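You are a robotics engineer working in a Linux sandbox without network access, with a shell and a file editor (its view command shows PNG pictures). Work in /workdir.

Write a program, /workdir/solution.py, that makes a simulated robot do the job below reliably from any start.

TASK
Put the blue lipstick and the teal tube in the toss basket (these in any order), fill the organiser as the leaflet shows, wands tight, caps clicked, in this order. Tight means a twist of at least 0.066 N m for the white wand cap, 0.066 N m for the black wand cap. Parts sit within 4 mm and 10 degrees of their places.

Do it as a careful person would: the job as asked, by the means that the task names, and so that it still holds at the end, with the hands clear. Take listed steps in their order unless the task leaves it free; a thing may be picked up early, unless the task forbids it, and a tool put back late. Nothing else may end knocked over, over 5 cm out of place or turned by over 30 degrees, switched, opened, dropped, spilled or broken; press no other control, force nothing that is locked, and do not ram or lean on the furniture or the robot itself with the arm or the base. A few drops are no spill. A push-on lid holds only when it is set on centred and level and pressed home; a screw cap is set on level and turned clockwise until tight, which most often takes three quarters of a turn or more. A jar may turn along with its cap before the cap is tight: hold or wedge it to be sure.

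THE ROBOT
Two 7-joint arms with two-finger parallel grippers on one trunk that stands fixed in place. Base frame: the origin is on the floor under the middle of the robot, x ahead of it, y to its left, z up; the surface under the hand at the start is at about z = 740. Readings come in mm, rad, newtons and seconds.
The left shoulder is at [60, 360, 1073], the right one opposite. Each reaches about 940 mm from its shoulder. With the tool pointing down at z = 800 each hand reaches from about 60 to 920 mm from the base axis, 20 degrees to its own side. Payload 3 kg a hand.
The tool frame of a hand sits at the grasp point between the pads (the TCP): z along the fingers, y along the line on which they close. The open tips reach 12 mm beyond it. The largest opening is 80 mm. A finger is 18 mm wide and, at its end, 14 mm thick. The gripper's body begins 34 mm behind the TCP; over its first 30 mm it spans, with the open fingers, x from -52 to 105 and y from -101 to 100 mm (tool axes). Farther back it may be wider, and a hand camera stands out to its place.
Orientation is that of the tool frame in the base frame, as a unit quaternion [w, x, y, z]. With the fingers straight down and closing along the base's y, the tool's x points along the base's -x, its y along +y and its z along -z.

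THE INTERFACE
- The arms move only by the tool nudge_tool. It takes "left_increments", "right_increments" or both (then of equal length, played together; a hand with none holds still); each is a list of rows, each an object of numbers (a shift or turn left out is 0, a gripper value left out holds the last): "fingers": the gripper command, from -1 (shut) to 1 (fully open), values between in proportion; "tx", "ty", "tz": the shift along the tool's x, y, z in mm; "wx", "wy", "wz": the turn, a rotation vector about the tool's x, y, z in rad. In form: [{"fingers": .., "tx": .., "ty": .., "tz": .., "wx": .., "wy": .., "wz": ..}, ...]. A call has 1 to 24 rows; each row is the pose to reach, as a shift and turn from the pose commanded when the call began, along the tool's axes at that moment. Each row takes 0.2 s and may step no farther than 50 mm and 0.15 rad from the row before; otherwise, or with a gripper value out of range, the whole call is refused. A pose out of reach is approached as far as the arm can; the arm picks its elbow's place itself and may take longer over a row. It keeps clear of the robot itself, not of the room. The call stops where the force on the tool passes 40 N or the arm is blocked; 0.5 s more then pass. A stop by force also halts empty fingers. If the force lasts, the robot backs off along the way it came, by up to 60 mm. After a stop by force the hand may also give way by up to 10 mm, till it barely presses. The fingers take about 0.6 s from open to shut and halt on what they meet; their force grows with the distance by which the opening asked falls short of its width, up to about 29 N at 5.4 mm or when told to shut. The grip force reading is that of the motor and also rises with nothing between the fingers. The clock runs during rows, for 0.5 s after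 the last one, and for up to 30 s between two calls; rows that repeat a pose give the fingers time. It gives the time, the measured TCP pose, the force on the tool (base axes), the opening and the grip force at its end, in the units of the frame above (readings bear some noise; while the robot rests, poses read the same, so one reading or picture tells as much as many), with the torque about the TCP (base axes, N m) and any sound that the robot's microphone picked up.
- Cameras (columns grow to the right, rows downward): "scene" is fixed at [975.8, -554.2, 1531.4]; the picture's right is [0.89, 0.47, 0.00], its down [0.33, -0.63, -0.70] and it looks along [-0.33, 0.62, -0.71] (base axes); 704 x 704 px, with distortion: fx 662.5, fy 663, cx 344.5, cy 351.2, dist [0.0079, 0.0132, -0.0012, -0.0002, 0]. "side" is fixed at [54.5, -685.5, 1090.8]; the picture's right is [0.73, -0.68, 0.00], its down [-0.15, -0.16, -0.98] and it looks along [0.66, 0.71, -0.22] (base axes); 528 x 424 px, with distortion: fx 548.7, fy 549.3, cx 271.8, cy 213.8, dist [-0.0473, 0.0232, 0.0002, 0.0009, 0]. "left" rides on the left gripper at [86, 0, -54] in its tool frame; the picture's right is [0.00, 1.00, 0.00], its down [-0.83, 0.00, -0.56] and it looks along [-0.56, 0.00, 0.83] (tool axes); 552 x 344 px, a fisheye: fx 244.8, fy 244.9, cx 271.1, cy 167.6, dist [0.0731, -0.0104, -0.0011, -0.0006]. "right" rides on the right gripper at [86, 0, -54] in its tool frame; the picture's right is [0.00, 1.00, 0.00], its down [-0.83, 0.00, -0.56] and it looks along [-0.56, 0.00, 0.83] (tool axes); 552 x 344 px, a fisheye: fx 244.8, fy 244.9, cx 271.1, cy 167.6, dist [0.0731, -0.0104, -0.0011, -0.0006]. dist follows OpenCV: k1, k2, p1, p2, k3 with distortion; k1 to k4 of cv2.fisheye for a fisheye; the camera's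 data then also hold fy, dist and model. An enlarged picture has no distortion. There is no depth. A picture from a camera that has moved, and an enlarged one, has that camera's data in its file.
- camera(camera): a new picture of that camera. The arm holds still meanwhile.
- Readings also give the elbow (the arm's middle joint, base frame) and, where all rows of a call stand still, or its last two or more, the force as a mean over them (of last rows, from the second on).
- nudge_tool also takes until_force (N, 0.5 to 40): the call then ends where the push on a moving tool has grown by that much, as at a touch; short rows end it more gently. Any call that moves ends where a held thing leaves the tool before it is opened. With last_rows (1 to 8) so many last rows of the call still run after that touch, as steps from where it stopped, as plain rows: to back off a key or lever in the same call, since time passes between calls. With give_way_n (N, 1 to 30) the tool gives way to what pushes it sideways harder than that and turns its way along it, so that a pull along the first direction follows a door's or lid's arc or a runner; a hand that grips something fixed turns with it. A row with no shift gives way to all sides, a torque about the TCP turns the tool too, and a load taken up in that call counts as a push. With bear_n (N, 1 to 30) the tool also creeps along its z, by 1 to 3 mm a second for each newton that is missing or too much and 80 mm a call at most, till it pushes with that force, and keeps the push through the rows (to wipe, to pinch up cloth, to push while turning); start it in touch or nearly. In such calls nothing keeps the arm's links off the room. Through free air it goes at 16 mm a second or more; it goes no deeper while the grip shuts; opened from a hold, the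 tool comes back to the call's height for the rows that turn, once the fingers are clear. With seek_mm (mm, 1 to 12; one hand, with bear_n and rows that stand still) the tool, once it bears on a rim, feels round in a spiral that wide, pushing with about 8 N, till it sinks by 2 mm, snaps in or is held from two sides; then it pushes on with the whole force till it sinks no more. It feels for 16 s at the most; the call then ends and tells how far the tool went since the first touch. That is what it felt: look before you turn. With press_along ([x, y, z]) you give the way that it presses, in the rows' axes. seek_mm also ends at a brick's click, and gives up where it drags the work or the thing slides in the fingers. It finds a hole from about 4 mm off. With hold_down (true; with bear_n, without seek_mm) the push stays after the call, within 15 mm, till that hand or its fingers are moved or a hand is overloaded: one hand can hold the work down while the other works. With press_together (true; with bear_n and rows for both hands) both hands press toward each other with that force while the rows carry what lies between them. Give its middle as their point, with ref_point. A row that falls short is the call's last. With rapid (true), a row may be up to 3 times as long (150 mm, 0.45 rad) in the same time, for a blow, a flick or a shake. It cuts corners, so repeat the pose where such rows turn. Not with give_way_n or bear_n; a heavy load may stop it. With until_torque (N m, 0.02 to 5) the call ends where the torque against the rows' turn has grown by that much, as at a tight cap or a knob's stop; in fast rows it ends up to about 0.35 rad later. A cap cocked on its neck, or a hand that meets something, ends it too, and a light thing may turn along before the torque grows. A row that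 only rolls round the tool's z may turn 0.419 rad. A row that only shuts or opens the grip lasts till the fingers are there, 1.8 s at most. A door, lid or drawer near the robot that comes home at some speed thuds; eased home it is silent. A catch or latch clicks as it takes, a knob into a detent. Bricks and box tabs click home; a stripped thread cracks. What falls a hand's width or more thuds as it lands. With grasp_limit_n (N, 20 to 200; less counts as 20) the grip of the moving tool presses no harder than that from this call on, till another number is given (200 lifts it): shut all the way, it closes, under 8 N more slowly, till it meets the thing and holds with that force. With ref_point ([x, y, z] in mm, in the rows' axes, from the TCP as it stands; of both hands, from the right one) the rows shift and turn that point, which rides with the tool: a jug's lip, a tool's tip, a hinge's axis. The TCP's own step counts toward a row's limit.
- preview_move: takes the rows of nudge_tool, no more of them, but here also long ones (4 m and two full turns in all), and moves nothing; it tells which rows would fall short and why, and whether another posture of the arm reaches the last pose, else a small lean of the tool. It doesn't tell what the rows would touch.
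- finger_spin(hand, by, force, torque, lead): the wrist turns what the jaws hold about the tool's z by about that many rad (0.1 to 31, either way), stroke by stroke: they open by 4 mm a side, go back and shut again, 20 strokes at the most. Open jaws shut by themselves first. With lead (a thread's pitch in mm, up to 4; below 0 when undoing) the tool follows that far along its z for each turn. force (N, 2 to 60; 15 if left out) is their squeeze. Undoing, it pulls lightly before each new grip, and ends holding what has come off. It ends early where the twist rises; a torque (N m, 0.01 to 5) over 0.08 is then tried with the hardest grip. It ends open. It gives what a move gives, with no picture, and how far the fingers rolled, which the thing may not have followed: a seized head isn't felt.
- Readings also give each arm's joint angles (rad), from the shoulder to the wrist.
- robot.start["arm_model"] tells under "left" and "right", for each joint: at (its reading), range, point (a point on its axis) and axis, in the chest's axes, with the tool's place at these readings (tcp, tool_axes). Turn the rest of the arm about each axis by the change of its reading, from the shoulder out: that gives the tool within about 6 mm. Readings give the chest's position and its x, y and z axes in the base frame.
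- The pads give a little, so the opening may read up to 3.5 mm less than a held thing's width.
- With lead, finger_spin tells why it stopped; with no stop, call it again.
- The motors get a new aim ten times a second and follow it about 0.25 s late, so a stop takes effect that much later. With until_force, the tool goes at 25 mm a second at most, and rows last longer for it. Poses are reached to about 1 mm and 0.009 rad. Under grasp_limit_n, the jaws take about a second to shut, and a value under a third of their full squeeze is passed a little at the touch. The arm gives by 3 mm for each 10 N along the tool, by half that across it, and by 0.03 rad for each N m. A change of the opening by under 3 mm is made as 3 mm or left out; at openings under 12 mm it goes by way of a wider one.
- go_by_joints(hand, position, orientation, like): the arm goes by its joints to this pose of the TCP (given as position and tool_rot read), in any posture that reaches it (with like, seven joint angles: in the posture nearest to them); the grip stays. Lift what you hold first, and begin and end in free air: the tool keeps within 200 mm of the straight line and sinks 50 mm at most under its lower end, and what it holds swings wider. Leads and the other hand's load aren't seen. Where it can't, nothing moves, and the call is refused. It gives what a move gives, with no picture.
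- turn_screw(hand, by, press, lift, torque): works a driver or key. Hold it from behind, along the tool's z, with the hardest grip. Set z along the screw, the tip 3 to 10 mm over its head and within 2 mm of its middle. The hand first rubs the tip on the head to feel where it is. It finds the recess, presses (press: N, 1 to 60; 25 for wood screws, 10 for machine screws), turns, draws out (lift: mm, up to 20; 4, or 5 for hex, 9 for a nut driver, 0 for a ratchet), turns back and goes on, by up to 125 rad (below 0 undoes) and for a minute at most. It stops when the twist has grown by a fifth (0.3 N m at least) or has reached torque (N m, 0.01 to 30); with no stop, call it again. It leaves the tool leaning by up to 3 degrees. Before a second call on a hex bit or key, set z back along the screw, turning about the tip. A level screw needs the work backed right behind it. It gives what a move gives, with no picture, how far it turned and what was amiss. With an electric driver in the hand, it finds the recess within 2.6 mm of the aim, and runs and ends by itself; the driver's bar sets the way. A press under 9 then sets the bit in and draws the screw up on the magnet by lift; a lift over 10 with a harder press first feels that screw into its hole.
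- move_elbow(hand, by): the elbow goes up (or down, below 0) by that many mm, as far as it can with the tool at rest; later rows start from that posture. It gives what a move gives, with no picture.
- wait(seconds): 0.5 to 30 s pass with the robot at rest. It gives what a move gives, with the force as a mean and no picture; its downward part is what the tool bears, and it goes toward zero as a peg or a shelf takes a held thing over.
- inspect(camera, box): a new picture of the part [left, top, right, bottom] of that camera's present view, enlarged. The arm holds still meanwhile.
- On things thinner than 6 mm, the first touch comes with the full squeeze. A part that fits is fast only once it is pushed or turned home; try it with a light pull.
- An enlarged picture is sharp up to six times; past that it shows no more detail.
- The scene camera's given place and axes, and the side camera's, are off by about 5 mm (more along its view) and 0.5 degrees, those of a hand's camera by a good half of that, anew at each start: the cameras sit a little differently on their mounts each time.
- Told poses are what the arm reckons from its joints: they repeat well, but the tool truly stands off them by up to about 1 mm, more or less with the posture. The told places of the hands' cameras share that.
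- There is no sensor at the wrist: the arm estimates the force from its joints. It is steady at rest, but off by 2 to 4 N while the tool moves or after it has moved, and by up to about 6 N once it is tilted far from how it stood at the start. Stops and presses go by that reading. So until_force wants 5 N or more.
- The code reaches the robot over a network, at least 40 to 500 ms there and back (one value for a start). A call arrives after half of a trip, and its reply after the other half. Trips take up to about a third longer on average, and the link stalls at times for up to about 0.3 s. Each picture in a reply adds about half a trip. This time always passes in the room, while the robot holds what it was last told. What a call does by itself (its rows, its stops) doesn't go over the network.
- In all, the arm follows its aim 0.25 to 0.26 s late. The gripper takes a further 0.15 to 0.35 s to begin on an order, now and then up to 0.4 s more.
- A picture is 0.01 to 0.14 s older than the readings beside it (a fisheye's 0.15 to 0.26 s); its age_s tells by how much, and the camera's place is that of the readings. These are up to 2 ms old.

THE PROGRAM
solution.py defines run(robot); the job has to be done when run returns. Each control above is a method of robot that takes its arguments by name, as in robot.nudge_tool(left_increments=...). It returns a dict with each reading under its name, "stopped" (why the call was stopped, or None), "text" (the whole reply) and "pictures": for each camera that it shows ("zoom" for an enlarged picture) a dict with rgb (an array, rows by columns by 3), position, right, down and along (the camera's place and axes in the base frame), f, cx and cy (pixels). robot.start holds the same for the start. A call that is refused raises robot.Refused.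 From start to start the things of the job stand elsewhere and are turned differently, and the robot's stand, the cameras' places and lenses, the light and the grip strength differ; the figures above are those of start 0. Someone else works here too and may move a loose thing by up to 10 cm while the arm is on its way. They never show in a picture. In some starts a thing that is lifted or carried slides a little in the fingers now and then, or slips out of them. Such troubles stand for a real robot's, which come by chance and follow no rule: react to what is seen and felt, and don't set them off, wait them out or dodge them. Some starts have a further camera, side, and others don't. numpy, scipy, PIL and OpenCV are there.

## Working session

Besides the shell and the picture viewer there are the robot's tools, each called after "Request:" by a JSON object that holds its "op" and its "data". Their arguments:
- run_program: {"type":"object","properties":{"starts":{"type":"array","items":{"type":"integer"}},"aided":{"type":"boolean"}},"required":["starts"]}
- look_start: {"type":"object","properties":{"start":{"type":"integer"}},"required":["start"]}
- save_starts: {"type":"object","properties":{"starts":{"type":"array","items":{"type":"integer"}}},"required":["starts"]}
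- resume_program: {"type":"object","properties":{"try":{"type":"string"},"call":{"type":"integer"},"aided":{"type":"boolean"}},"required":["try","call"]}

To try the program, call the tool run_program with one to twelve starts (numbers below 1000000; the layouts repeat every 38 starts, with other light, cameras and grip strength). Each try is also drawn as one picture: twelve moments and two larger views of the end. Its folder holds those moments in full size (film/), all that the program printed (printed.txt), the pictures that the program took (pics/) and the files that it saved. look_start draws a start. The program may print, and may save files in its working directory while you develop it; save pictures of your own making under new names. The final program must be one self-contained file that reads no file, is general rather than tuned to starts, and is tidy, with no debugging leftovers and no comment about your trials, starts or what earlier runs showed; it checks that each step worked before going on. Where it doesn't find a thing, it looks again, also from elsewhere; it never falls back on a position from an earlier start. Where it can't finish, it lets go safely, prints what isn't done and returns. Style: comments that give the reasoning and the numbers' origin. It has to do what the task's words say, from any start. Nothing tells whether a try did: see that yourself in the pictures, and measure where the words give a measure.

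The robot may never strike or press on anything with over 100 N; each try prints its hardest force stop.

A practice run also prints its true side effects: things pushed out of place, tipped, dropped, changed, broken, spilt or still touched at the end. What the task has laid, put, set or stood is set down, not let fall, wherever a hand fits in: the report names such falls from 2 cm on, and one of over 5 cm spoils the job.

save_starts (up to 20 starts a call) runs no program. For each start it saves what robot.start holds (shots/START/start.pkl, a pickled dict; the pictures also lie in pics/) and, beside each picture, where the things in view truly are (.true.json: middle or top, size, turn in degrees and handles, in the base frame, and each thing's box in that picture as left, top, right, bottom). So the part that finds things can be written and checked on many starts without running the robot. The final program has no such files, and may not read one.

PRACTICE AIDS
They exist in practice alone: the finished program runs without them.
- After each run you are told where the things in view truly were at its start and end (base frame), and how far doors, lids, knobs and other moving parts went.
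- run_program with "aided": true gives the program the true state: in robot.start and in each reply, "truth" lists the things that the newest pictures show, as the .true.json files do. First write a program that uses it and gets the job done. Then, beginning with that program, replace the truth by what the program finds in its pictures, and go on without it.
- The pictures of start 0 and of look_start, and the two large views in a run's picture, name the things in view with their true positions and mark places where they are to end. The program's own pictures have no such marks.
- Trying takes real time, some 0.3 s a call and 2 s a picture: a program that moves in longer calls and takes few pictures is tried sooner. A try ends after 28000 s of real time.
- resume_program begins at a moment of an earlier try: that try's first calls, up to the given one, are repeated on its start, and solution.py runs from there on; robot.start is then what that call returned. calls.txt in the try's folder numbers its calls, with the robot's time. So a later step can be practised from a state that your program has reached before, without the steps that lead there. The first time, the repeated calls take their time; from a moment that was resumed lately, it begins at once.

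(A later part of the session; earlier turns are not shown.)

```bash
cd /workdir && sed -n 88,118p src/e_plan.py; echo -------; cat src/f_job.py
```

```text
    def others(self, *names):
        return [body for body in self.things.values() if body.name not in names]

    def obstacles(self, *names):
        return np.vstack([self.sheet] + [body.skin for body in self.others(*names)])

    def goal(self, name, base):
        body = self.things[base]
        top = body.foot[2] + body.height
        if base == 'basket':
            return Goal(base, body.point((48 * TOSS.index(name) - 24, 0, 2)), None, top)
        if base == 'organiser':
            return Goal(base, body.point((*CELLS[name], CELL_FLOOR)), body.yaw if KINDS[name].period else None, top)
        if name in WANDS:  # square to the row, so that the jaws later open between the rows
            return Goal(base, body.point(SEAT * Z), self.things['organiser'].yaw, top)
        case, sleeve, _ = body.kind.parts
        return Goal(base, body.point(case.z1 * Z), None, body.foot[2] + sleeve.z1)

    def cost(self, arm, pose, gap, points, watched):
        """Infinite if the pose is out of reach or the hand would touch something; else it grows
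        as clearance and reach run short, or if the camera's sight of `watched` is blocked.
        The hand comes straight down, so only its lowest pose needs to be checked."""
        if not (arm.reaches(pose) and arm.reaches(pose.shifted(110 * Z))):
            return math.inf
        boxes = hand_boxes(gap)
        room = clearances(pose, boxes, points)
        fingers, rest = room[:6].min(), room[6:].min()
        if fingers < 0.5 or rest < 2.5 or clearances(arm.wrist(pose), FOREARM, points)[0] < 0:
            return math.inf
        sight = pose.position + pose.axes @ EYE + 35 * Z - watched
-------


# ----------------------------------------------------------------------------- the job
# Where the hands look from, as (x, y, yaw) at 260 over the table. Between them they see every
# part of the table from several sides, and past the hand's own fingers.
SURVEY = {'left': ((470, 130, 0), (700, 130, 0), (750, 330, -90), (750, 330, 90), (700, 440, 0), (470, 440, 0)),
          'right': ((470, -270, 0), (700, -270, 0), (750, -150, -90), (750, -150, 90), (700, -30, 0), (470, -30, 0))}
TOUCH = 6    # N: the lightest touch that stands out of the force reading's noise
HIGH = 125   # a foot this far over the table passes over the filled organiser (111)
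WOUND = 2.6  # rad: a joint this far round has too little left for the next move
PITCH = 2.4  # of the wands' thread
PLAY = 18    # a bottle can turn this far in its cell, either way
# Where a thing catches on a rim it is tried beside that place, in steps about as wide as its
# play: farther along the camera's sight, since a picture tells that direction least well.
PROBES = ((0, 0), (0.9, 0), (-0.9, 0), (0.45, 0.8), (-0.45, -0.8), (0.45, -0.8), (-0.45, 0.8),
          (1.8, 0), (-1.8, 0), (0, 1.6), (0, -1.6), (2.7, 0), (-2.7, 0))


class Job:
    def __init__(self, robot):
        self.failures = Trouble, robot.Refused
        self.arms = [Arm(robot, hand) for hand in HANDS]
        self.active = self.arms[0]
        self.room = Room(self.arms)
        self.things = self.room.things
        self.unsure = True     # the table has to be looked over before the next step
        self.surveys = 0
        self.dragged = False
        self.seat = None       # the goal at which the held thing rests already
        self.doubted = set()   # the things whose place once didn't show from above it
        self.turned = dict.fromkeys(WANDS, 0.0)
        self.fastened = set()  # the wands that are tight and the caps that have clicked
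        self.done = []

    # ------------------------------------------------------------------------- moving
    def try_way(self, arm, pose):
        """Tells whether the arm got there with its joints well clear of their ends."""
        try:
            arm.follow(self.room.way(arm, pose))
        except Blocked:
            if arm.winding() < WOUND:
                raise
        return arm.winding() < WOUND

    def park(self, arm):
        if arm.pose.apart(arm.home) > 20 and not self.try_way(arm, arm.home):
            arm.rise_to(arm.home.position[2])
        if arm.winding() > 1.3:
            arm.unwind()

    def travel(self, arm, pose):
        """One arm works at a time, while the other waits at its home. An arm that has wound up
        goes by way of its home too, to unwind; with a load, only when it must."""
        for other in self.arms:
            if other is not arm:
                self.park(other)
        self.active = arm
        if arm.winding() > 1.5 and not arm.held and arm.pose.apart(pose) > 100:
            self.park(arm)
        if not self.try_way(arm, pose):
            self.park(arm)
            arm.follow(self.room.way(arm, pose))

    # ------------------------------------------------------------------------- finding
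    def survey(self):
        """Pictures of the whole table, for each arm. Each survey is taken from other places."""
        shift = np.array(((0, 0), (-50, 55), (-25, -55))[self.surveys % 3])
        self.surveys += 1
        views = []
        for arm in self.arms:
            arm.set_gap(80)
            taken = []
            for *place, yaw in SURVEY[arm.hand]:
                self.travel(arm, Pose(np.r_[place + shift, TABLE + 260], yaw, 0))
                taken.append(arm.look())
            arm.white = np.median([view.picture['rgb'][60:220:4, 100:450:4] for view in taken], (0, 1, 2))  # mostly table
            views.append([View(view.picture, view.tool, arm.white, arm.mount) for view in taken])
        return views

    def calibrate(self, arm, organiser):
        """Two low pictures at opposite yaws, and two high ones from either side."""
        line = (organiser.foot - arm.shoulder) * (1, 1, 0)
        over = organiser.foot - unit(line) * max(10, np.linalg.norm(line) - 730)
        views, spread = [], (60, 70, 80)[self.surveys % 3]
        for yaw, aside, height in ((-spread, 0, 200), (0, -spread, 260), (0, spread, 260), (spread, 0, 200)):
            self.travel(arm, Pose(over + aside * np.cross(Z, unit(line)) + height * Z, bearing(line) + yaw, 0))
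            views.append(arm.zoom(organiser.skin, 8))
        arm.mount, organiser = calibrate(views, organiser)
        return facing_front(views, organiser)

    def look_around(self):
        """Finds all things anew. The first survey also calibrates the cameras."""
        surveys = self.survey()
        views, room = sum(surveys, []), self.room
        if 'organiser' not in self.things:
            _, organiser = find_big(views, 'organiser', 1)[0]
            for arm, taken in reversed(list(zip(self.arms, surveys))):
                organiser = self.calibrate(arm, organiser)
                for view in taken:
                    view.remount(arm.mount)
            room.update(organiser)
            room.leaflet = find_leaflet(views)
            room.sheet = leaflet_points(*room.leaflet)
            room.bases.update(dict.fromkeys(WANDS, 'stand'))
        for name in ('organiser', 'basket'):
            contents = [self.things[part] for part in room.contents(name)]
            room.renew(fit_big(views, name, self.things.get(name), contents))
        if room.bases.get('black wand cap') == 'stand':  # the stand is told by this cap, which leaves it last
            room.renew(find_stand(views, self.things['organiser'].foot, self.things.get('stand')))
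        self.find_loose(views)

    def find_loose(self, views):
        """Finds anew all that is on the bare table: standing, or else lying."""
        room = self.room
        names = [name for name in ORDER if name not in room.bases]
        for name in names:
            room.forget(name)
        places = open_places(views, room.others(), room.leaflet)
        for name, (score, body) in find_standing(views, [name for name in names if name not in WANDS], places).items():
            fit = fit_resting(nearest(views, body.foot), body, room.others(), 4, spin=180)
            if score > 0.15:
                room.update(fit.body)
        for name in names:
            if name not in self.things:
                places = open_places(views, room.others(), room.leaflet)
                fits = [fit_resting(nearest(views, body.middle), body, room.others(), 5, spin=16)
                        for score, body in find_lying(views, name, places)[:4] if score > 0.1]
                if fits:
                    room.update(max(fits, key=lambda fit: fit.quality * looks_like(views, fit.body)).body)
        room.clutter, room.clear = find_clutter(views, room.others(), room.leaflet)

    def examine(self, view, name, reach, spin=4):
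        """Fits a resting thing in a close picture, and notes its place. A thing in a cell keeps
        the yaw that the jaws gave it, which is truer than what shows of it there."""
        old, others = self.things[name], self.room.others(name) + [arm.load() for arm in self.arms if arm.held]
        if len(visible_edges(view, old, others)[0]) < 0.4 * len(old.edges(view.eye)[0]):
            raise Hidden(f'the {name} is hidden')
        spin *= self.room.bases.get(name) != 'organiser'
        body, quality, _ = fit_resting([view], old, others, reach, spin, head_start=0.1 * (spin < 45))
        shift, needed = body.middle - old.middle, 0.2 if name == 'organiser' else 0.35  # its thin lines blur sooner
        if quality < needed or np.linalg.norm(shift) > 1.5 * reach + 1:
            raise Trouble(f'the {name} is not seen where it was')
        # Seen at a slope under 1, a mm of error in height makes more than a mm along the sight.
        sight = old.middle - view.eye
        along = unit(sight * (1, 1, 0))
        trust = min(1, (sight[2] / (sight @ along)) ** 2)
        self.room.update(body.moved((trust - 1) * (shift @ along) * along))
        return self.things[name]

    def locate(self, name, reach, spin=180):
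        """Goes to look at the thing, from up to three sides."""
        for _, arm, pose in itertools.islice(self.room.lookouts(self.things[name]), 3):
            self.travel(arm, pose)
            with contextlib.suppress(Trouble):
                return self.examine(arm.zoom(self.things[name].skin, 30), name, reach, spin)
        raise Trouble(f'the {name} is not seen where it was')

    def examine_load(self, arm, view):
        load = arm.load()
        fit = fit_held(view, load, self.room.others(), arm.pose.position)
        if fit.quality < 0.25:
            raise Trouble(f'the {load.name} is not seen in the hand')
        arm.hold(fit.body)

    # ------------------------------------------------------------------------- taking
    def approach(self, name, plan, gap):
        """Hovers over a planned pose, and returns it as corrected by a last close look."""
        (_, arm, pose), body = plan, self.things[name]
        arm.set_gap(gap)
        self.travel(arm, pose.at_height(body.skin[:, 2].max() + 25))
        with contextlib.suppress(Hidden):
            self.examine(arm.zoom(body.skin, 15), name, 4)
        seen = self.things[name]
        spin = wrap(seen.yaw - body.yaw)
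        return Pose(seen.foot + turn(Z, spin) @ (pose.position - body.foot), pose.yaw + spin, pose.tilt)

    def grip(self, name, plan, gap=None, force=200):
        """Comes straight down on the thing by touch, shuts the jaws on it with at most that force,
        and tells whether they are on its flats."""
        arm = plan.arm
        if not arm:
            raise Trouble(f'no hand can get at the {name}')
        gap = gap or opening(self.things[name], plan.pose)
        pose = self.approach(name, plan, gap)
        arm.go(pose.at_height(arm.pose.position[2] - 2))
        arm.go(pose, step=5, until_force=TOUCH + 2)
        arm.set_gap(0, grasp_limit_n=force)
        arm.settle()
        if not 3 < arm.gap < gap - 4:
            raise Trouble(f'the jaws shut to {arm.gap:.0f} mm on the {name}')
        square = arm.grasp(self.things[name])
        self.seat = self.room.goal(name, BASES[name]) if self.room.bases.get(name) == BASES[name] else None
        self.room.forget(name)
        return square

    def move(self, name, leg):
        """Carries the thing over the leg that the function `leg` plans for it."""
        self.locate(name, 8)
        goal, plan = leg(name)
        square = self.grip(name, plan, force=20 if name == 'teal tube' else 200)  # the tube is soft
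        arm = plan.arm
        arm.rise_to(arm.pose.position[2] + (55 if name in WANDS else 20))  # gently off the table, or out of the stand
        self.put(arm, goal if square or goal.base in (None, 'basket') else self.room.resting_place(name))

    def clear_way(self, name, cost_of):
        for blocker in self.room.blockers(name, cost_of):
            self.move(blocker, self.room.aside)

    def drag_organiser(self):
        plan, gap, shift = self.room.best_hook()
        arm, pose = plan.arm, self.approach('organiser', plan, gap)
        for offset in PROBES:
            arm.go(pose.shifted(turn(Z, pose.yaw) @ (*offset, 14)))
            arm.slide((pose.position[2] - arm.pose.position[2]) * Z, 1.5, until_force=TOUCH)
            if arm.pose.position[2] < pose.position[2] + 3:
                break
        else:
            raise Trouble('the fingers do not go into the cells')
        self.dragged, start = True, arm.pose.position
        arm.slide(shift, 3)
        self.room.update(self.things['organiser'].moved((arm.pose.position - start) * (1, 1, 0)))
        arm.slide(-1.5 * unit(shift), 1)  # off the cells' walls
        arm.rise_to(pose.position[2] + 40)
        self.locate('organiser', 8, spin=12)

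    # ------------------------------------------------------------------------- putting
    def over(self, arm, goal, yaw, height):
        """Brings the held thing over the goal as it is to rest, with its foot at that height."""
        pose = holding(arm.held, goal.foot, yaw if goal.yaw is None else yaw + wrap(goal.yaw - yaw, 90), goal.lying)
        # High up, a tilted hand keeps back along its fingers, so that its camera sees the goal.
        back = pose.axes[:, 2] / pose.axes[2, 2] if pose.tilt > 0 and height >= TABLE + HIGH else Z
        self.travel(arm, pose.shifted((height - goal.foot[2]) * back))

    def aim(self, arm, base, reach):
        """Looks at the held thing and at what takes it in one picture, and tells whether that was
        seen. A bottle or a lipstick that doesn't show is taken to be in the middle of its cell."""
        view = arm.zoom(np.vstack([arm.load().skin, self.things[base].skin]), 10 + 2 * reach)
        self.examine_load(arm, view)
        with contextlib.suppress(Trouble):
            self.examine(view, base, reach)
            return True
        if base in CELLS:
            with contextlib.suppress(Trouble):
                self.examine(view, 'organiser', reach, spin=0)
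                self.room.update(resting(base, self.room.goal(base, 'organiser').foot, self.things[base].yaw))
                return True
        return False

    def lower(self, arm, goal, offset):
        """Steers the held thing's foot down the goal's line, in short steps while it enters, and
        stops at a touch. Returns how far above the goal that was. Each step takes out half of
        the sideways error, as the arm's own scatter makes up the other half."""
        target, free = goal.foot + turn(Z, arm.pose.yaw) @ (*offset, 0), arm.force
        for step in range(20):
            left = target - arm.load().foot
            above = arm.load().foot[2] - goal.entry
            if goal.base in (None, 'basket') or above < -5:
                arm.slide((left[2] - 8) * Z, 3, until_force=TOUCH)
                break
            reply = arm.slide(np.r_[left[:2] * (0.5 if step else 1), -max(2.5, above / 3)], 1.5, until_force=TOUCH)
            if reply['stopped'] or arm.force - free > TOUCH:  # a short call can end before its stop acts
                break
        return arm.load().foot[2] - goal.foot[2]

    def put(self, arm, goal):
        name, base = arm.held.name, self.things.get(goal.base)
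        pose = self.room.best_place(arm, arm.held, goal).pose
        if not pose:
            raise Trouble(f'the hand has no room to put the {name}')
        hover = 9 + (base.foot[2] + base.height if base else goal.foot[2] + 20)
        if goal.base not in (None, 'stand'):
            self.over(arm, goal, pose.yaw, TABLE + HIGH)
            # If a new survey has vouched for the place since it was missed, touch will have to do.
            if not self.aim(arm, goal.base, 8) and name not in self.doubted:
                self.doubted.add(name)
                raise Trouble(f'the {goal.base} is not seen where it was')
            if goal.base != 'basket':
                self.over(arm, self.room.goal(name, goal.base), pose.yaw, hover)
                self.aim(arm, goal.base, 3)
            goal = self.room.goal(name, goal.base)
        self.over(arm, goal, pose.yaw, hover)
        arm.clicked = False
        for offset in PROBES:
            above = self.lower(arm, goal, offset)
            if base and above < -6:
                raise Trouble(f'the {name} meets nothing at its place')
            if above < (8 if base else 25):  # every rim is 20 or more above its floor
                break
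            arm.rise_to(arm.pose.position[2] + max(3, goal.entry + 6 - arm.load().foot[2]))
        else:
            raise Trouble(f'the {name} stays {above:.0f} mm above its place')
        self.seat = goal
        if name in CAPS and base:
            self.click(arm)
        self.release(arm, goal)

    def release(self, arm, goal):
        """Lets go, draws the fingers straight up, and checks in a picture that the thing stays."""
        load, arm.held = arm.load(), None
        body = self.things[load.name] = resting(load.name, (*load.foot[:2], goal.foot[2]), load.yaw, goal.lying)
        if goal.base:
            self.room.bases[load.name] = goal.base
        arm.set_gap(arm.gap + 1 + RELEASE)
        arm.rise_to(body.skin[:, 2].max() + 28)
        if goal.base != 'basket':
            with contextlib.suppress(Trouble):
                return self.examine(arm.zoom(body.skin, 15), load.name, 3)
        self.check(load.name)

    def check(self, name):
        """Makes sure that the thing is where it is believed to be, and forgets it if not."""
        try:
            if self.room.bases.get(name) != 'basket':
                return self.locate(name, 3)
            basket = self.things['basket']
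            for _, arm, pose in itertools.islice(self.room.lookouts(basket), 3):
                self.travel(arm, pose)
                if area_in_basket(arm.zoom(basket.skin), name, basket) > 30:  # a tenth of the lipstick's end
                    return
            raise Trouble(f'the {name} is not seen in the basket')
        except Trouble:
            self.room.forget(name)
            raise

    # ------------------------------------------------------------------------- fastening
    def click(self, arm):
        """Presses a cap home. Its catch takes under 24 N; 40 N would stop the arm."""
        for force in (20, 28):
            if not arm.clicked:
                arm.slide(-14 * Z, 1.5, until_force=force)
        if not arm.clicked:
            raise Trouble(f'the {arm.held.name} did not click')
        self.fastened.add(arm.held.name)

    def press(self, name):
        """For a cap that came to sit on its lipstick without a click."""
        plan = self.room.best_grip(self.things[name], self.room.goal(name, CAPS[name]))
        self.grip(name, plan)
        plan.arm.clicked = False
        self.click(plan.arm)
        self.release(plan.arm, self.seat)

    def stroke(self, arm, sweep):
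        """Turns the held cap clockwise by up to `sweep`, and tells whether it came tight: then the
        bottle turns along until its cell stops it, and is turned back square afterwards.
        The twist read is off by up to 0.2 N m, so 0.3 is asked for, twice at the same angle. At
        about 0.4 the square cap pries the jaws apart instead, a mm for every 5 degrees."""
        start, foot, gap, wall = arm.pose, arm.load().foot, arm.gap, -math.inf

        def turned():
            return start.yaw - arm.pose.yaw

        def roll(to, **options):
            angles = np.linspace(turned(), to, int(abs(to - turned()) / 3) + 3)
            poses = [holding(arm.held, foot - PITCH * angle / 360 * Z, start.yaw - angle) for angle in angles]
            return arm.relative(poses[0], poses[1:], **options)['stopped']

        arm.slide(-0.7 * Z, 1)  # a light push, so that the thread takes
        for _ in range(30):
            end = max(sweep, wall + 6)
            if turned() > end - 2:
                break
            stopped = roll(min(turned() + 20, end), until_torque=0.3)
            pried = max(arm.gap - gap, 0)
            met = turned() - 5 * pried
            if pried > 1 or stopped and abs(met - wall) < 2.5:
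                roll(met - PLAY)
                return True
            if stopped and met > wall:
                wall = met
                roll(wall - 8)
        return False

    def tighten(self, name):
        """The thread takes a turn and a half. A stop long before that is tried with a new grip."""
        stops = 0
        while self.turned[name] < 1100:
            plan, sweep = self.room.best_stroke(self.things[name], self.active)
            self.grip(name, plan, KINDS[name].width + REGRIP, force=20)
            arm, yaw = plan.arm, plan.arm.pose.yaw
            stops = stops + 1 if self.stroke(arm, sweep) else 0
            self.turned[name] += max(yaw - arm.pose.yaw, 20)
            self.release(arm, self.seat._replace(foot=self.seat.foot - PITCH * min(self.turned[name] / 360, 1.5) * Z))
            if stops > (self.turned[name] < 450):
                return self.fastened.add(name)
        raise Trouble(f'the {name} turns without coming tight')

    # ------------------------------------------------------------------------- the whole
    def prepare(self):
        """Drags the organiser nearer, once, if the hands could hardly work where it stands, and
        sets aside what they could hardly get at later."""
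        if not self.dragged and self.room.organiser_is_awkward():
            self.clear_way('organiser', lambda room: room.best_hook()[0].cost)
            if self.room.best_hook()[0].arm:
                self.drag_organiser()
        for name in self.room.hemmed_in():
            self.clear_way(name, lambda room: room.aside(name)[1].cost)
            self.move(name, self.room.aside)

    def bring(self, name):
        for _ in range(4):
            if name not in self.things:
                raise Trouble(f'the {name} is not found')
            if self.room.bases.get(name) == BASES[name]:
                break
            self.clear_way(name, lambda room: room.route(name)[1].cost)
            self.move(name, self.room.route)
        else:
            raise Trouble(f'the {name} does not get to its place')
        if name in WANDS and name not in self.fastened:
            self.tighten(name)
        if name in CAPS and name not in self.fastened:
            self.press(name)

    def clear_hand(self):
        """Leaves the hand empty and above everything. A thing that has reached its place stays
        there, since it may be fast already; any other is set down."""
        arm = self.active
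        with contextlib.suppress(Trouble):  # it may turn out here that the hand is empty
            arm.settle()
        if not arm.held:
            arm.set_gap(max(arm.gap + RELEASE, 24))
            return arm.rise_to(TABLE + 200)
        if self.seat:
            return self.release(arm, self.seat)
        arm.rise_to(TABLE + 200)
        self.put(arm, self.room.resting_place(arm.held.name))

    def recover(self, name=None):
        """After a mishap: a thing that is gone may have fallen into its place; else all is sought anew."""
        hand = self.active.pose.position
        self.clear_hand()
        if name and name not in self.things and BASES[name] in self.things:
            place = self.room.goal(name, BASES[name])
            if np.linalg.norm((hand - place.foot)[:2]) < 90:
                self.things[name], self.room.bases[name] = resting(name, place.foot, place.yaw or 0), place.base
                with contextlib.suppress(Trouble):
                    return self.check(name)
        self.look_around()

    def persist(self, step, *name):
        """Tries a step up to six times, and tells whether it worked."""
        for _ in range(6):
            try:
                if self.unsure:
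                    self.recover(*name)
                self.unsure = False
                step(*name)
                return True
            except self.failures as trouble:
                print(f'Looking again: {trouble}.')
                if isinstance(trouble, Blocked):
                    self.active.snags.append(self.active.pose)
                self.unsure = True
        return False

    def work(self):
        """The steps have an order, so the first that can't be done ends the work."""
        self.persist(self.prepare)
        for name in ORDER:
            if not self.persist(self.bring, name):
                break
            self.done.append(name)

    def withdraw(self):
        """Leaves both hands empty and at home. What can't be put anywhere else is set down
        straight below the hand, by touch."""
        arm = self.active
        with contextlib.suppress(*self.failures):
            self.clear_hand()
        with contextlib.suppress(*self.failures):
            if arm.held:
                arm.slide((TABLE - 10 - arm.load().foot[2]) * Z, 10, until_force=TOUCH)
                arm.held = None
                self.clear_hand()
            for arm in self.arms:
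                self.park(arm)


def run(robot):
    job = Job(robot)
    try:
        job.work()
    finally:
        job.withdraw()
        missing = [name for name in ORDER if name not in job.done]
        print(f"Not done: {', '.join(missing)}." if missing else 'All is in its place.')
```

```bash
cd /workdir && cat src/z_dev.py; echo ------; cat src/z_drop.txt; echo ------; cat build.py; echo -----; cat mock.py; echo ----; cat ed.py
```

```text
# ============================================================ development tail (not in the final program)
import pickle,time,traceback,os,random
EXTRA=[]
np.set_printoptions(precision=1,suppress=True,linewidth=200)
def log(*a): print(*a,file=open('log.txt','a'))
TN={'gold cap':'gold lipstick cap','black cap':'black lipstick cap','red cap':'red lipstick cap','gold lipstick':'gold satin lipstick','black lipstick':'black satin lipstick','red lipstick':'red satin lipstick','green lipstick':'green satin lipstick','organiser':'marble organiser','basket':'toss basket'}
class Spy:
    def __init__(s,r): s.r=r; s.start=r.start; s.Refused=r.Refused; s.n=0; s.T={t['name']:t for t in r.start.get('truth',[])}; s.clock=0; s.hook=None; s.inh=None; s.drop=None; s.drops=[]; s.rnd=random.Random(int(r.start['left_position'][0]*1000+r.start['pictures']['left']['rgb'].sum()))
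    def __getattr__(s,k):
        def call(**a):
            if s.hook: s.hook()
            r=None
            if k=='nudge_tool' and s.drop:
                key=[x for x in a if 'incr' in x][0]; rows=a[key]; arm=s.job.arms[key[0]=='r']
                if arm.held and 'fingers' not in rows[0] and not s.job.seat and arm.load().foot[2]>755:
                    at=[i for i in range(len(rows)) if s.rnd.random()<s.drop(arm.held.name)][:1]
                    if at:
                        i=at[0]; rows=[dict(x) for x in (rows+rows[-1:]*3)[:min(24,i+4)]]; rows[max(0,i-1)]['fingers']=(arm.gap+6)/40-1
                        s.r.nudge_tool(**{key:rows}); r=s.r.nudge_tool(**{key:[{'fingers':-1},{},{}]}); r['stopped']='the held thing left the tool'; s.drops.append(arm.held.name)
                        log('  DROP #%d'%s.n,arm.held.name,'row',i,'of',len(a[key]),'from foot',arm.load().foot,'to hand',r[arm.hand+'_position'])
            r=r or getattr(s.r,k)(**a); s.n+=1; s.clock=r.get('clock',s.clock)
            ex=[l for l in r['text'].split('\n') if l.startswith(('heard','stopped')) or 'short' in l]
            if k=='nudge_tool':
                h='left' if 'left_increments' in a else 'right'; rows=a[h+'_increments']; o={x:y for x,y in a.items() if 'incr' not in x}
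                log('      #%d %s %d rows'%(s.n,h[0],len(rows)),o or '','f=%.2f'%rows[0]['fingers'] if 'fingers' in rows[0] else '',r[h+'_position'],'y%.0f'%(bearing(Rotation.from_quat(np.roll(r[h+'_tool_rot'],-1)).as_matrix()[:,1])-90),'F',r[h+'_ft_force'],'M',r[h+'_moment'][2],'gap',r[h+'_finger_gap'],'J %.1f %.1f %.1f %.1f e%d'%(*np.array(r[h+'_joint angles'])[[0,2,4,6]],r[h+'_elbow'][2]),[e[:70] for e in ex] or '')
            elif k=='go_by_joints': log('  unwind #%d'%s.n,a['hand'],r[a['hand']+'_joint angles'],ex)
            elif ex: log('      #%d'%s.n,k,ex)
            for t in r.get('truth',[]):
                o=s.T.get(t['name']); c=lambda t:np.array(t.get('centre') or t['top'])
                if o and (np.linalg.norm(c(o)-c(t))>3 or abs(o.get('tilt',0)-t.get('tilt',0))>3) and not any(a.held and TN.get(a.held.name,a.held.name)==t['name'] for a in s.job.arms):
                    log('   !! #%d moved'%s.n,t['name'],c(o),'->',c(t),'tilt',t.get('tilt'),'yaw',t['yaw'])
                s.T[t['name']]=t
                for A in s.job.arms:
                    if A.held and TN.get(A.held.name,A.held.name)==t['name'] and A.hand+'_position' in r:
                        R=Rotation.from_quat(np.roll(r[A.hand+'_tool_rot'],-1)).as_matrix(); p=(c(t)-r[A.hand+'_position'])@R
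                        if s.inh and s.inh[0]==t['name'] and np.linalg.norm(p-s.inh[1])>2:
                            log('   ~~ #%d slid'%s.n,t['name'],(p-s.inh[1])@A.held.axes,'tilt',t.get('tilt'),'expected %.0f'%np.degrees(np.arccos(np.clip((R@A.held.axes)[2,2],-1,1))),'foot z %.0f'%(r[A.hand+'_position']+R@A.held.foot)[2],'held %.0fs'%(s.clock-s.inh[2])); s.inh=t['name'],p,s.inh[2]
                        elif not s.inh or s.inh[0]!=t['name']: s.inh=t['name'],p,s.clock
            if not any(A.held for A in s.job.arms): s.inh=None
            return r
        return call
    def vs(s,b):
        t=s.T.get(TN.get(b.name,b.name))
        if not t: return ''
        c=np.array(t.get('centre') or t['top']); m=b.point(b.height/2*Z) if 'centre' in t else b.foot
        s.err=np.abs(m-c).max()
        return 'err %s dyaw %.0f ttilt %s'%(m-c,wrap(b.yaw-t['yaw'],b.kind.period or 1e-9),t.get('tilt'))
_run=run
def run(robot):
    spy=Spy(robot); kept=[]
    def keep(tag,view,bodies,others):
        p=dict(view.picture); p['rgb']=cv2.imencode('.jpg',p['rgb'],[1,97])[1]
        kept.append(dict(tag=tag,n=spy.n,pic=p,tool=view.tool,white=view.white,eye=view.eye,axes=view.axes,bodies=[(b.name,b.foot,b.axes) for b in bodies],others=[(b.name,b.foot,b.axes) for b in others],T=dict(spy.T)))
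    def wrap_(cls,name,before=None,after=None):
        f=getattr(cls,name); static=isinstance(cls.__dict__[name],staticmethod)
        def g(*a,**k):
            if before: before(*a,**k)
            r=f(*a,**k)
            if after: after(r,*a,**k)
            return r
        setattr(cls,name,staticmethod(g) if static else g)
    G=globals(); fe=G['fit_resting']; last=[]
    def fit_edges_(views,body,others,*a,**k):
        f=fe(views,body,others,*a,**k); last.append((body,f)); return f
    G['fit_resting']=fit_edges_
    fh=G['fit_held']
    def fit_held_(view,load,*a):
        f=fh(view,load,*a); last.append((load,f)); return f
    G['fit_held']=fit_held_
    def tried(name):
        f=getattr(Job,name)
        def g(job,*a,**k):
            last.clear(); view=[x for x in a if isinstance(x,View)][0]
            try: return f(job,*a,**k)
            finally:
                for b,x in last: log('    #%d'%spy.n,name,b.name,'q %.2f'%x.quality,'shift',x.body.foot-b.foot,spy.vs(x.body),'like %.2f'%looks_like([view],x.body) if x.body.kind.marks else '')
                if last: keep(name,view,[last[0][0]]+[x.body for b,x in last],job.room.others())
        setattr(Job,name,g)
    tried('examine'); tried('examine_load')
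    P=lambda p:'%s %s yaw %.0f tilt %.0f cost %.1f'%(p.arm.hand,p.pose.position,p.pose.yaw,p.pose.tilt,p.cost) if p.arm else 'none'
    wrap_(Job,'__init__',lambda j,r:setattr(spy,'job',j))
    wrap_(Job,'bring',lambda j,n:log('== #%d t=%.0f'%(spy.n,spy.clock),n))
    wrap_(Job,'grip',lambda j,n,p,*a,**k:log('  grip',n,P(p)),lambda r,j,n,p,*a,**k:log('  gripped',r,p.arm.gap))
    wrap_(Job,'put',lambda j,arm,g:log('  put to',g.base,g.foot))
    wrap_(Job,'drag_organiser',lambda j:log('  drag',j.things['organiser'].foot),lambda r,j:log('  dragged',j.things['organiser'].foot,spy.vs(j.things['organiser'])))
    wrap_(Room,'renew',lambda room,f:log('  renew',f.body.name,'q %.2f'%f.quality,spy.vs(f.body)))
    wrap_(Job,'lower',after=lambda r,j,arm,goal,off:log('  lower',off,'above %.1f'%r,'tip off',(arm.load().foot-goal.foot)[:2],'yaw %.0f tilt %.0f'%arm.pose[1:],spy.vs(arm.load())))
    wrap_(Job,'stroke',after=lambda r,j,arm,sw:log('  stroke done',r,'yaw %.0f'%arm.pose.yaw,'tip z %.1f'%arm.load().foot[2]))
    ab=G['area_in_basket']; G['area_in_basket']=lambda *a:(lambda r:(log('  basket area',a[1],r),r)[1])(ab(*a))
    def saveviews(r,j):
        if j.surveys>1:
            for v in sum(r,[]): keep('survey%d'%j.surveys,v,[],j.room.others())
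    wrap_(Job,'survey',after=saveviews)
    wrap_(Job,'calibrate',after=lambda r,j,arm,o:log('  mount',arm.hand,arm.mount,spy.vs(r)))
    wrap_(Job,'find_loose',after=lambda r,j,v:log('  found',j.room.leaflet[0],'missing',[n for n in ORDER if n not in j.things],[(n,b.lying,spy.vs(b)) for n,b in j.things.items() if spy.vs(b) and (b.lying or spy.err>4)]))
    wrap_(Trouble,'__init__',lambda t,m:log('  TROUBLE #%d'%spy.n,m)) if '__init__' in Trouble.__dict__ else setattr(Trouble,'__init__',lambda t,m:log('  TROUBLE #%d'%spy.n,m))
    t0=time.time()
    for f in EXTRA: f(spy,keep)
    try: _run(spy)
    except Exception as e: log(traceback.format_exc()); print('EXC',repr(e)[:200])
    j=spy.job; print('done %d/15'%len(j.done),'calls',spy.n,'real %.0f cpu %.0f'%(time.time()-t0,time.process_time())); log('END done',len(j.done),spy.n,spy.clock)
    log('FINAL',[(n,t.get('centre'),t['yaw'],t.get('tilt')) for n,t in spy.T.items()])
    pickle.dump(kept,open('kept.pkl','wb'))
------
def _collect(spy,keep):
    state={'force':False}
    spy.drop=lambda name:0.06 if state['force'] else 0.03
    def gather(job,name):
        room=job.room; spy.wait(seconds=3)
        views=sum(job.survey(),[])
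        room.forget(name)
        if TN.get(name,name) not in spy.T: return log('  FELL unknown',name)
        t=spy.T[TN.get(name,name)]; c=np.array(t['centre']); log('  FELL',name,t,'organiser-local',room.things['organiser'].local(c))
        room.forget(name)
        if c[2]<730 or not 300<c[0]<1000: return
        fake=Body(name,c-KINDS[name].parts[-1].z1/2*Z); box=c+np.array(list(itertools.product((-50,50),(-50,50),(-15,25))))
        for _,arm,pose in itertools.islice(room.lookouts(fake),4):
            job.travel(arm,pose); keep('close '+name,arm.zoom(box,10),[],room.others())
        if name in CAPS or 'green' in name:
            pts=room.nearby(c,name); P=[Plan(room.cost(arm,p,80,pts,c),arm,p) for arm in room.arms for yaw in range(-180,181,30) for p in [Pose(c,yaw,30)] for p in [p.shifted(p.axes[:,2]*70/p.axes[2,2])]]
            for _ in range(5):
                b=cheapest(P)
                if not b.arm: break
                P=[p for p in P if abs(wrap(p.pose.yaw-b.pose.yaw))>50]
                job.travel(b.arm,b.pose); keep('low '+name,b.arm.zoom(c+(box-c)*.7,10),[],room.others())
        room.things[name]=Body(name,(*c[:2],c[2]-KINDS[name].parts[-1].z1+12)); room.bases[name]='floor'
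    def work(job):
        job.persist(job.prepare); room=job.room
        for name in ORDER:
            base=BASES[name]; state['force']=False; n=len(spy.drops)
            try:
                if room.bases.get(name)=='floor': continue
                if base in CELLS and room.bases.get(base)!='organiser':
                    state['force']=True; g=room.goal(base,'organiser'); old=room.things.get(base); room.things[base]=resting(base,g.foot,g.yaw or 0); job.doubted.add(name)
                    try: job.move(name,room.route)
                    finally:
                        if old: room.things[base]=old
                else:
                    job.clear_way(name,lambda r:r.route(name)[1].cost)
                    for _ in range(3):
                        if room.bases.get(name)!=base: job.move(name,room.route)
            except (*job.failures,KeyError) as e:
                log('  SKIP',name,e)
                with contextlib.suppress(*job.failures):
                    spy.drop,d=None,spy.drop
                    try: job.clear_hand()
                    finally: spy.drop=d
                    if len(spy.drops)>n: gather(job,spy.drops[-1])
    prep=Job.prepare
    def prepare(job):
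        spy.drop,d=None,spy.drop
        try: prep(job)
        finally: spy.drop=d
    Job.work=work; Job.prepare=prepare
EXTRA.append(_collect)
------
import glob,sys
src=''.join(open(f).read() for f in sorted(glob.glob('/workdir/src/[a-y]_*.py')))
open('/workdir/sol.py','w').write(src)
if len(sys.argv)>1:
    open('/workdir/solution.py','w').write(src+''.join(open('/workdir/src/'+f).read() for f in sys.argv[1:] if f!='final'))
-----
"""Dry run of the job logic: kinematic robot, true vision.  mock.py [-s slip-prob] [-m move-prob] [-v] starts"""
import sys,time,pickle,random,traceback,numpy as np
import sol; from sol import *
from dev import truth,start
from off import tbodies
LL=pickle.load(open('/workdir/leaflets.pkl','rb'))
class Refused(Exception): pass
class V:
    def __init__(s,p,tool,*a): s.picture=p; s.tool=tool; s.rgb=p['rgb']; s.eye=tool[0]+tool[1]@EYE
    def remount(s,m): pass
    def project(s,p): return np.full(np.shape(p)[:-1]+(2,),100.)
    def shows(s,p): return np.ones(np.shape(p)[:-1],bool)
class Fake:
    Refused=Refused
    def __init__(s,n,slip,move,rnd):
        s.start=start(n%38); s.rnd=rnd; s.slip=slip; s.move=move; B=s.B=tbodies(truth(n%38)); s.calls=0; s.events=[]; s.grips=[]; s.grabbed=0
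        B['stand']=Body('stand',B['white wand cap'].point((22.5,0,-12)),B['white wand cap'].axes); B['black wand cap']=wand_in(B['stand'],'black wand cap')
        s.leaflet=(LL[n%38][n%38 in(7,13,15,22,25,26,28)][0],np.eye(3)); s.sheet=leaflet_points(*s.leaflet); s.first=dict(B)
        s.P={h:np.array(s.start[h+'_position'],float) for h in HANDS}; s.R={h:np.diag([-1.,1,-1]) for h in HANDS}; s.gap={h:80. for h in HANDS}; s.held={}; s.turned={}; s.snapped=set(); s.tight=set()
        s.pic={'rgb':np.full((344,552,3),150,np.uint8)}
    def reply(s,stopped=None,text=''):
        s.calls+=1; r={'stopped':stopped,'text':text,'pictures':{'zoom':s.pic,'left':s.pic,'right':s.pic}}
        for h in HANDS: r.update({h+'_position':s.P[h].copy(),h+'_tool_rot':np.roll(Rotation.from_matrix(s.R[h]).as_quat(),1),h+'_finger_gap':s.gap[h],h+'_joint angles':[0]*7,h+'_ft_force':[0,0,0],h+'_moment':[0,0,0]})
        return r
    def wait(s,**k): return s.reply()
    camera=inspect=wait
    def floor(s,b):
        if b.lying: return TABLE+GIRTH,None
        for n,o in s.B.items():
            if n==b.name: continue
            if b.name in WANDS and 'cream' in n and np.linalg.norm((o.foot-b.foot)[:2])<3: return o.foot[2]+SEAT-3.7*min(s.turned.get(b.name,0),540)/540,n
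            if b.name in CAPS and 'lipstick' in n and np.linalg.norm((o.foot-b.foot)[:2])<3: return o.foot[2]+32,n
        for n,z in(('stand',12),('organiser',10),('basket',2)):
            if s.B[n].distance(np.r_[b.foot[:2],TABLE+5])<0: return TABLE+z,n
        return TABLE,None
    def spot(s,b,r):
        for _ in range(200):
            p=np.r_[b.foot[:2]+[s.rnd.uniform(-r,r),s.rnd.uniform(-r,r)],TABLE+GIRTH*b.lying]; c=resting(b.name,p,s.rnd.uniform(-180,180),b.lying)
            if p[0]>350 and not under_leaflet(s.leaflet,c.skin,0).any() and all(o.distance(c.skin).min()>1 for n,o in s.B.items() if n!=b.name): return c
    def nudge_tool(s,left_increments=None,right_increments=None,until_force=None,until_torque=None,grasp_limit_n=None):
        h='left' if left_increments else 'right'; rows=left_increments or right_increments; P0,R0=s.P[h].copy(),s.R[h].copy(); text=''; assert 1<=len(rows)<=24
        arm=s.job.arms[HANDS.index(h)]
        for row in rows:
            P=P0+R0@[row.get(k,0) for k in('tx','ty','tz')]; R=R0@Rotation.from_rotvec([row.get(k,0) for k in('wx','wy','wz')]).as_matrix()
            assert np.linalg.norm(P-s.P[h])<=50 and Rotation.from_matrix(R.T@s.R[h]).magnitude()<=.15,'row too long'
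            if 'fingers' in row:
                assert -1<=row['fingers']<=1; g=40*(row['fingers']+1)
                if h in s.held and g>s.gap[h]:
                    b=s.B[s.held.pop(h).name]; z,base=s.floor(b)
                    if b.foot[2]-z>3: s.events.append('DROP %s %.0f'%(b.name,b.foot[2]-z))
                    s.B[b.name]=resting(b.name,(*b.foot[:2],z),b.yaw,b.lying) if b.name!='stand' else b
                if g==0 and h not in s.held:
                    n=min(s.B,key=lambda n:s.B[n].distance(P+5*R[:,2])+5*(n in('basket','organiser','stand')))
                    if s.B[n].distance(P+5*R[:,2])<4:
                        b=s.B[n]; s.held[h]=Body(n,(b.foot-P)@R,R.T@b.axes); g=b.kind.width-.6; s.grabbed=s.calls; s.grips.append(n)
                        s.lose=s.calls+s.rnd.randint(3,6) if s.rnd.random()<s.slip and s.floor(b)[1] in(None,'stand') else -1
                    else: s.events.append('MISS')
                if g or h not in s.held: s.gap[h]=g
            stop=None
            if h in s.held:
                H=s.held[h]; b=Body(H.name,P+R@H.foot,R@H.axes); z,base=s.floor(b); old=s.B[H.name]
                if H.name in WANDS and base and 'cream' in base and b.foot[2]<z+3:
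                    s.turned[H.name]=s.turned.get(H.name,0)+wrap(old.yaw-b.yaw)
                    if s.turned[H.name]>558: s.tight.add(H.name); stop='torque' if until_torque else None
                elif b.foot[2]<z-1.5 and not until_force: s.events.append('RAM '+H.name)
                if b.foot[2]<z and until_force:
                    P=P+(z-b.foot[2])*Z; b=b.moved((z-b.foot[2])*Z); stop='touch'
                    if H.name in CAPS and base and until_force>15 and H.name not in s.snapped: text='heard: snap'; s.snapped.add(H.name)
                s.B[H.name]=b
                if H.name=='stand':
                    for w in WANDS:
                        if old.distance(s.B[w].foot)<0: s.B[w]=wand_in(b,w)
                if s.calls==s.lose:
                    del s.held[h]; s.gap[h]=0; s.B[H.name]=s.spot(resting(H.name,b.foot,0,True),70) or s.spot(resting(H.name,b.foot,0,True),150); stop='the held thing left the tool'; s.events.append('slip '+H.name)
            hooked=h not in s.held and s.B['organiser'].distance(s.P[h]+10*R[:,2])<0 or h not in s.held and s.B['organiser'].distance(P+10*R[:,2])<0
            if hooked and abs(P[2]-s.P[h][2])<.3:
                s.B['organiser']=s.B['organiser'].moved((P-s.P[h])*(1,1,0))
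                for n,o in s.B.items():
                    if n!='organiser' and s.B['organiser'].distance(o.skin).min()<0: s.events.append('DRAGHIT '+n)
            s.P[h],s.R[h]=P,R
            pose=Pose(P,arm.pose.yaw+wrap(bearing(R[:,1])-90-arm.pose.yaw),math.degrees(math.atan2(-R[2,0],-R[2,2])))
            if arm.stretch(pose)>722 or abs(arm.twist(pose))>170: s.events.append('REACH %d %d'%(arm.stretch(pose),arm.twist(pose)))
            if P[2]<1010:
                me=s.held[h].name if h in s.held else None
                for n,o in s.B.items():
                    if n!=me and np.linalg.norm(o.foot-P)<300 and not(me=='stand' and n in WANDS) and not(n=='organiser' and not me and s.B[n].distance(P+14*R[:,2])<0 and not any(s.floor(b)[1]=='organiser' for k,b in s.B.items() if k in LOOSE)):
                        if clearances(pose,hand_boxes(s.gap[h]),o.skin).min()<-.5: s.events.append('HIT %s #%d box %d'%(n,s.calls-s.grabbed,clearances(pose,hand_boxes(s.gap[h]),o.skin).argmin()))
                        if me and n not in(s.floor(s.B[me])[1],'organiser' if me in WANDS or me in CAPS else '') and np.linalg.norm(o.foot-s.B[me].foot)<150 and o.distance(s.B[me].skin).min()<-.5 and not(n=='basket' and me in TOSS): s.events.append('LOADHIT '+n)
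                if clearances(pose,hand_boxes(s.gap[h]),s.sheet).min()<-3: s.events.append('HIT leaflet')
            if stop: return s.reply(stop,text)
        return s.reply(None,text)
def stub(F):
    G=sol.__dict__; B=F.B
    def fit(views,body,others,reach,spin=4,head_start=0):
        t=B[body.name]
        if F.move and len(views)==1 and reach==8 and body.name in LOOSE and F.floor(t)[1] is None and body.name not in [b.name for b in F.held.values()] and F.rnd.random()<F.move: t=B[body.name]=F.spot(t,70) or t; F.events.append('moved '+t.name)
        if body.kind.period and not t.lying and not body.lying: t=resting(t.name,t.foot,body.yaw+wrap(t.yaw-body.yaw,body.kind.period))
        return Fit(t,.8,[]) if np.linalg.norm(t.middle-body.middle)<1.4*reach and t.lying==body.lying else Fit(body,.1,[])
    grid=table_grid(np.arange(370,900,10.),np.arange(-350,500,10.)).reshape(-1,3); grid=grid[~under_leaflet(F.leaflet,grid,40)]
    G.update(View=V,fit_resting=fit,fit_held=lambda v,load,o,p:Fit(load,.8,[]),find_big=lambda v,n,k:[(1,B[n])],calibrate=lambda v,o:(np.zeros(6),o),facing_front=lambda v,o:o,
        find_stand=lambda *a:Fit(B['stand'],.8,[]),fit_big=lambda v,n,*a:Fit(B[n],.8,[]),fit_stand=lambda v,b,o,r:fit(v,b,o,r),find_leaflet=lambda v:F.leaflet,open_places=lambda *a:grid,looks_like=lambda v,b:.7*(np.linalg.norm(B[b.name].middle-b.middle)<4),
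        find_standing=lambda v,names,*a:{n:(.6,B[n]) for n in names if not B[n].lying and F.floor(B[n])[1] is None},find_lying=lambda v,n,*a:[(.6,B[n])]*B[n].lying,
        find_clutter=lambda *a:(np.zeros((0,3)),grid),area_in_basket=lambda v,n,b:300*(F.floor(B[n])[1]=='basket'))
def go(n,slip,move,verbose):
    F=Fake(n,slip,move,random.Random(n)); stub(F); t0=time.time(); legs=[]
    init=Job.__init__; route=Room.route
    def i2(j,r): init(j,r); F.job=j
    def r2(room,name,*a):
        g,p=route(room,name,*a)
        if room is F.job.room and p.arm and (p.cost>4 or verbose): legs.append('%s>%s %s%d:%.1f'%(name,'lie' if g.lying else g.base,p.arm.hand[0],p.pose.tilt,p.cost))
        return g,p
    Job.__init__=i2; Room.route=r2; out=[]; sol.print=lambda *a:out.append(' '.join(map(str,a)))
    try: sol.run(F)
    except Trouble as e: out.append('END '+str(e))
    except Exception: out.append(traceback.format_exc()[-700:])
    finally: Job.__init__=init; Room.route=route
    ok=[x for x in ORDER if F.floor(F.B[x])[1]==BASES[x] and (x not in WANDS or x in F.tight) and (x not in CAPS or x in F.snapped)]
    off={x:round(np.linalg.norm(F.B[x].foot-F.first[x].foot)) for x in('stand','organiser') if np.linalg.norm(F.B[x].foot-F.first[x].foot)>2}
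    print(n,'%d/15'%len(ok),F.calls,'calls %.0fs'%(time.time()-t0),off or '',list(dict.fromkeys(F.events))[:12],'extra',[g for g in dict.fromkeys(F.grips) if F.grips.count(g)>1 and g not in WANDS],list(dict.fromkeys(legs)),[o for o in dict.fromkeys(out) if 'slipped' not in o and 'not seen where' not in o and 'All is' not in o],flush=True)
if __name__=='__main__':
    a=sys.argv[1:]; opt=lambda k:float(a.pop(a.index(k)+1)) if k in a else 0
    slip,move=opt('-s'),opt('-m')
    for n in a:
        if n[0]!='-': go(int(n),slip,move,'-v' in a)
----
A,B,C,D,E,F=['/workdir/src/'+n for n in ('a_things.py','b_see.py','c_find.py','d_arm.py','e_plan.py','f_job.py')]; ZD='/workdir/src/z_dev.py'
def sub(path,a,b):
    s=open(path).read(); assert s.count(a)==1,(path,s.count(a),a); open(path,'w').write(s.replace(a,b))
def between(path,a,b,new):
    s=open(path).read(); i=s.index(a); j=s.index(b,i) if b else len(s); open(path,'w').write(s[:i]+new+s[j:])
```

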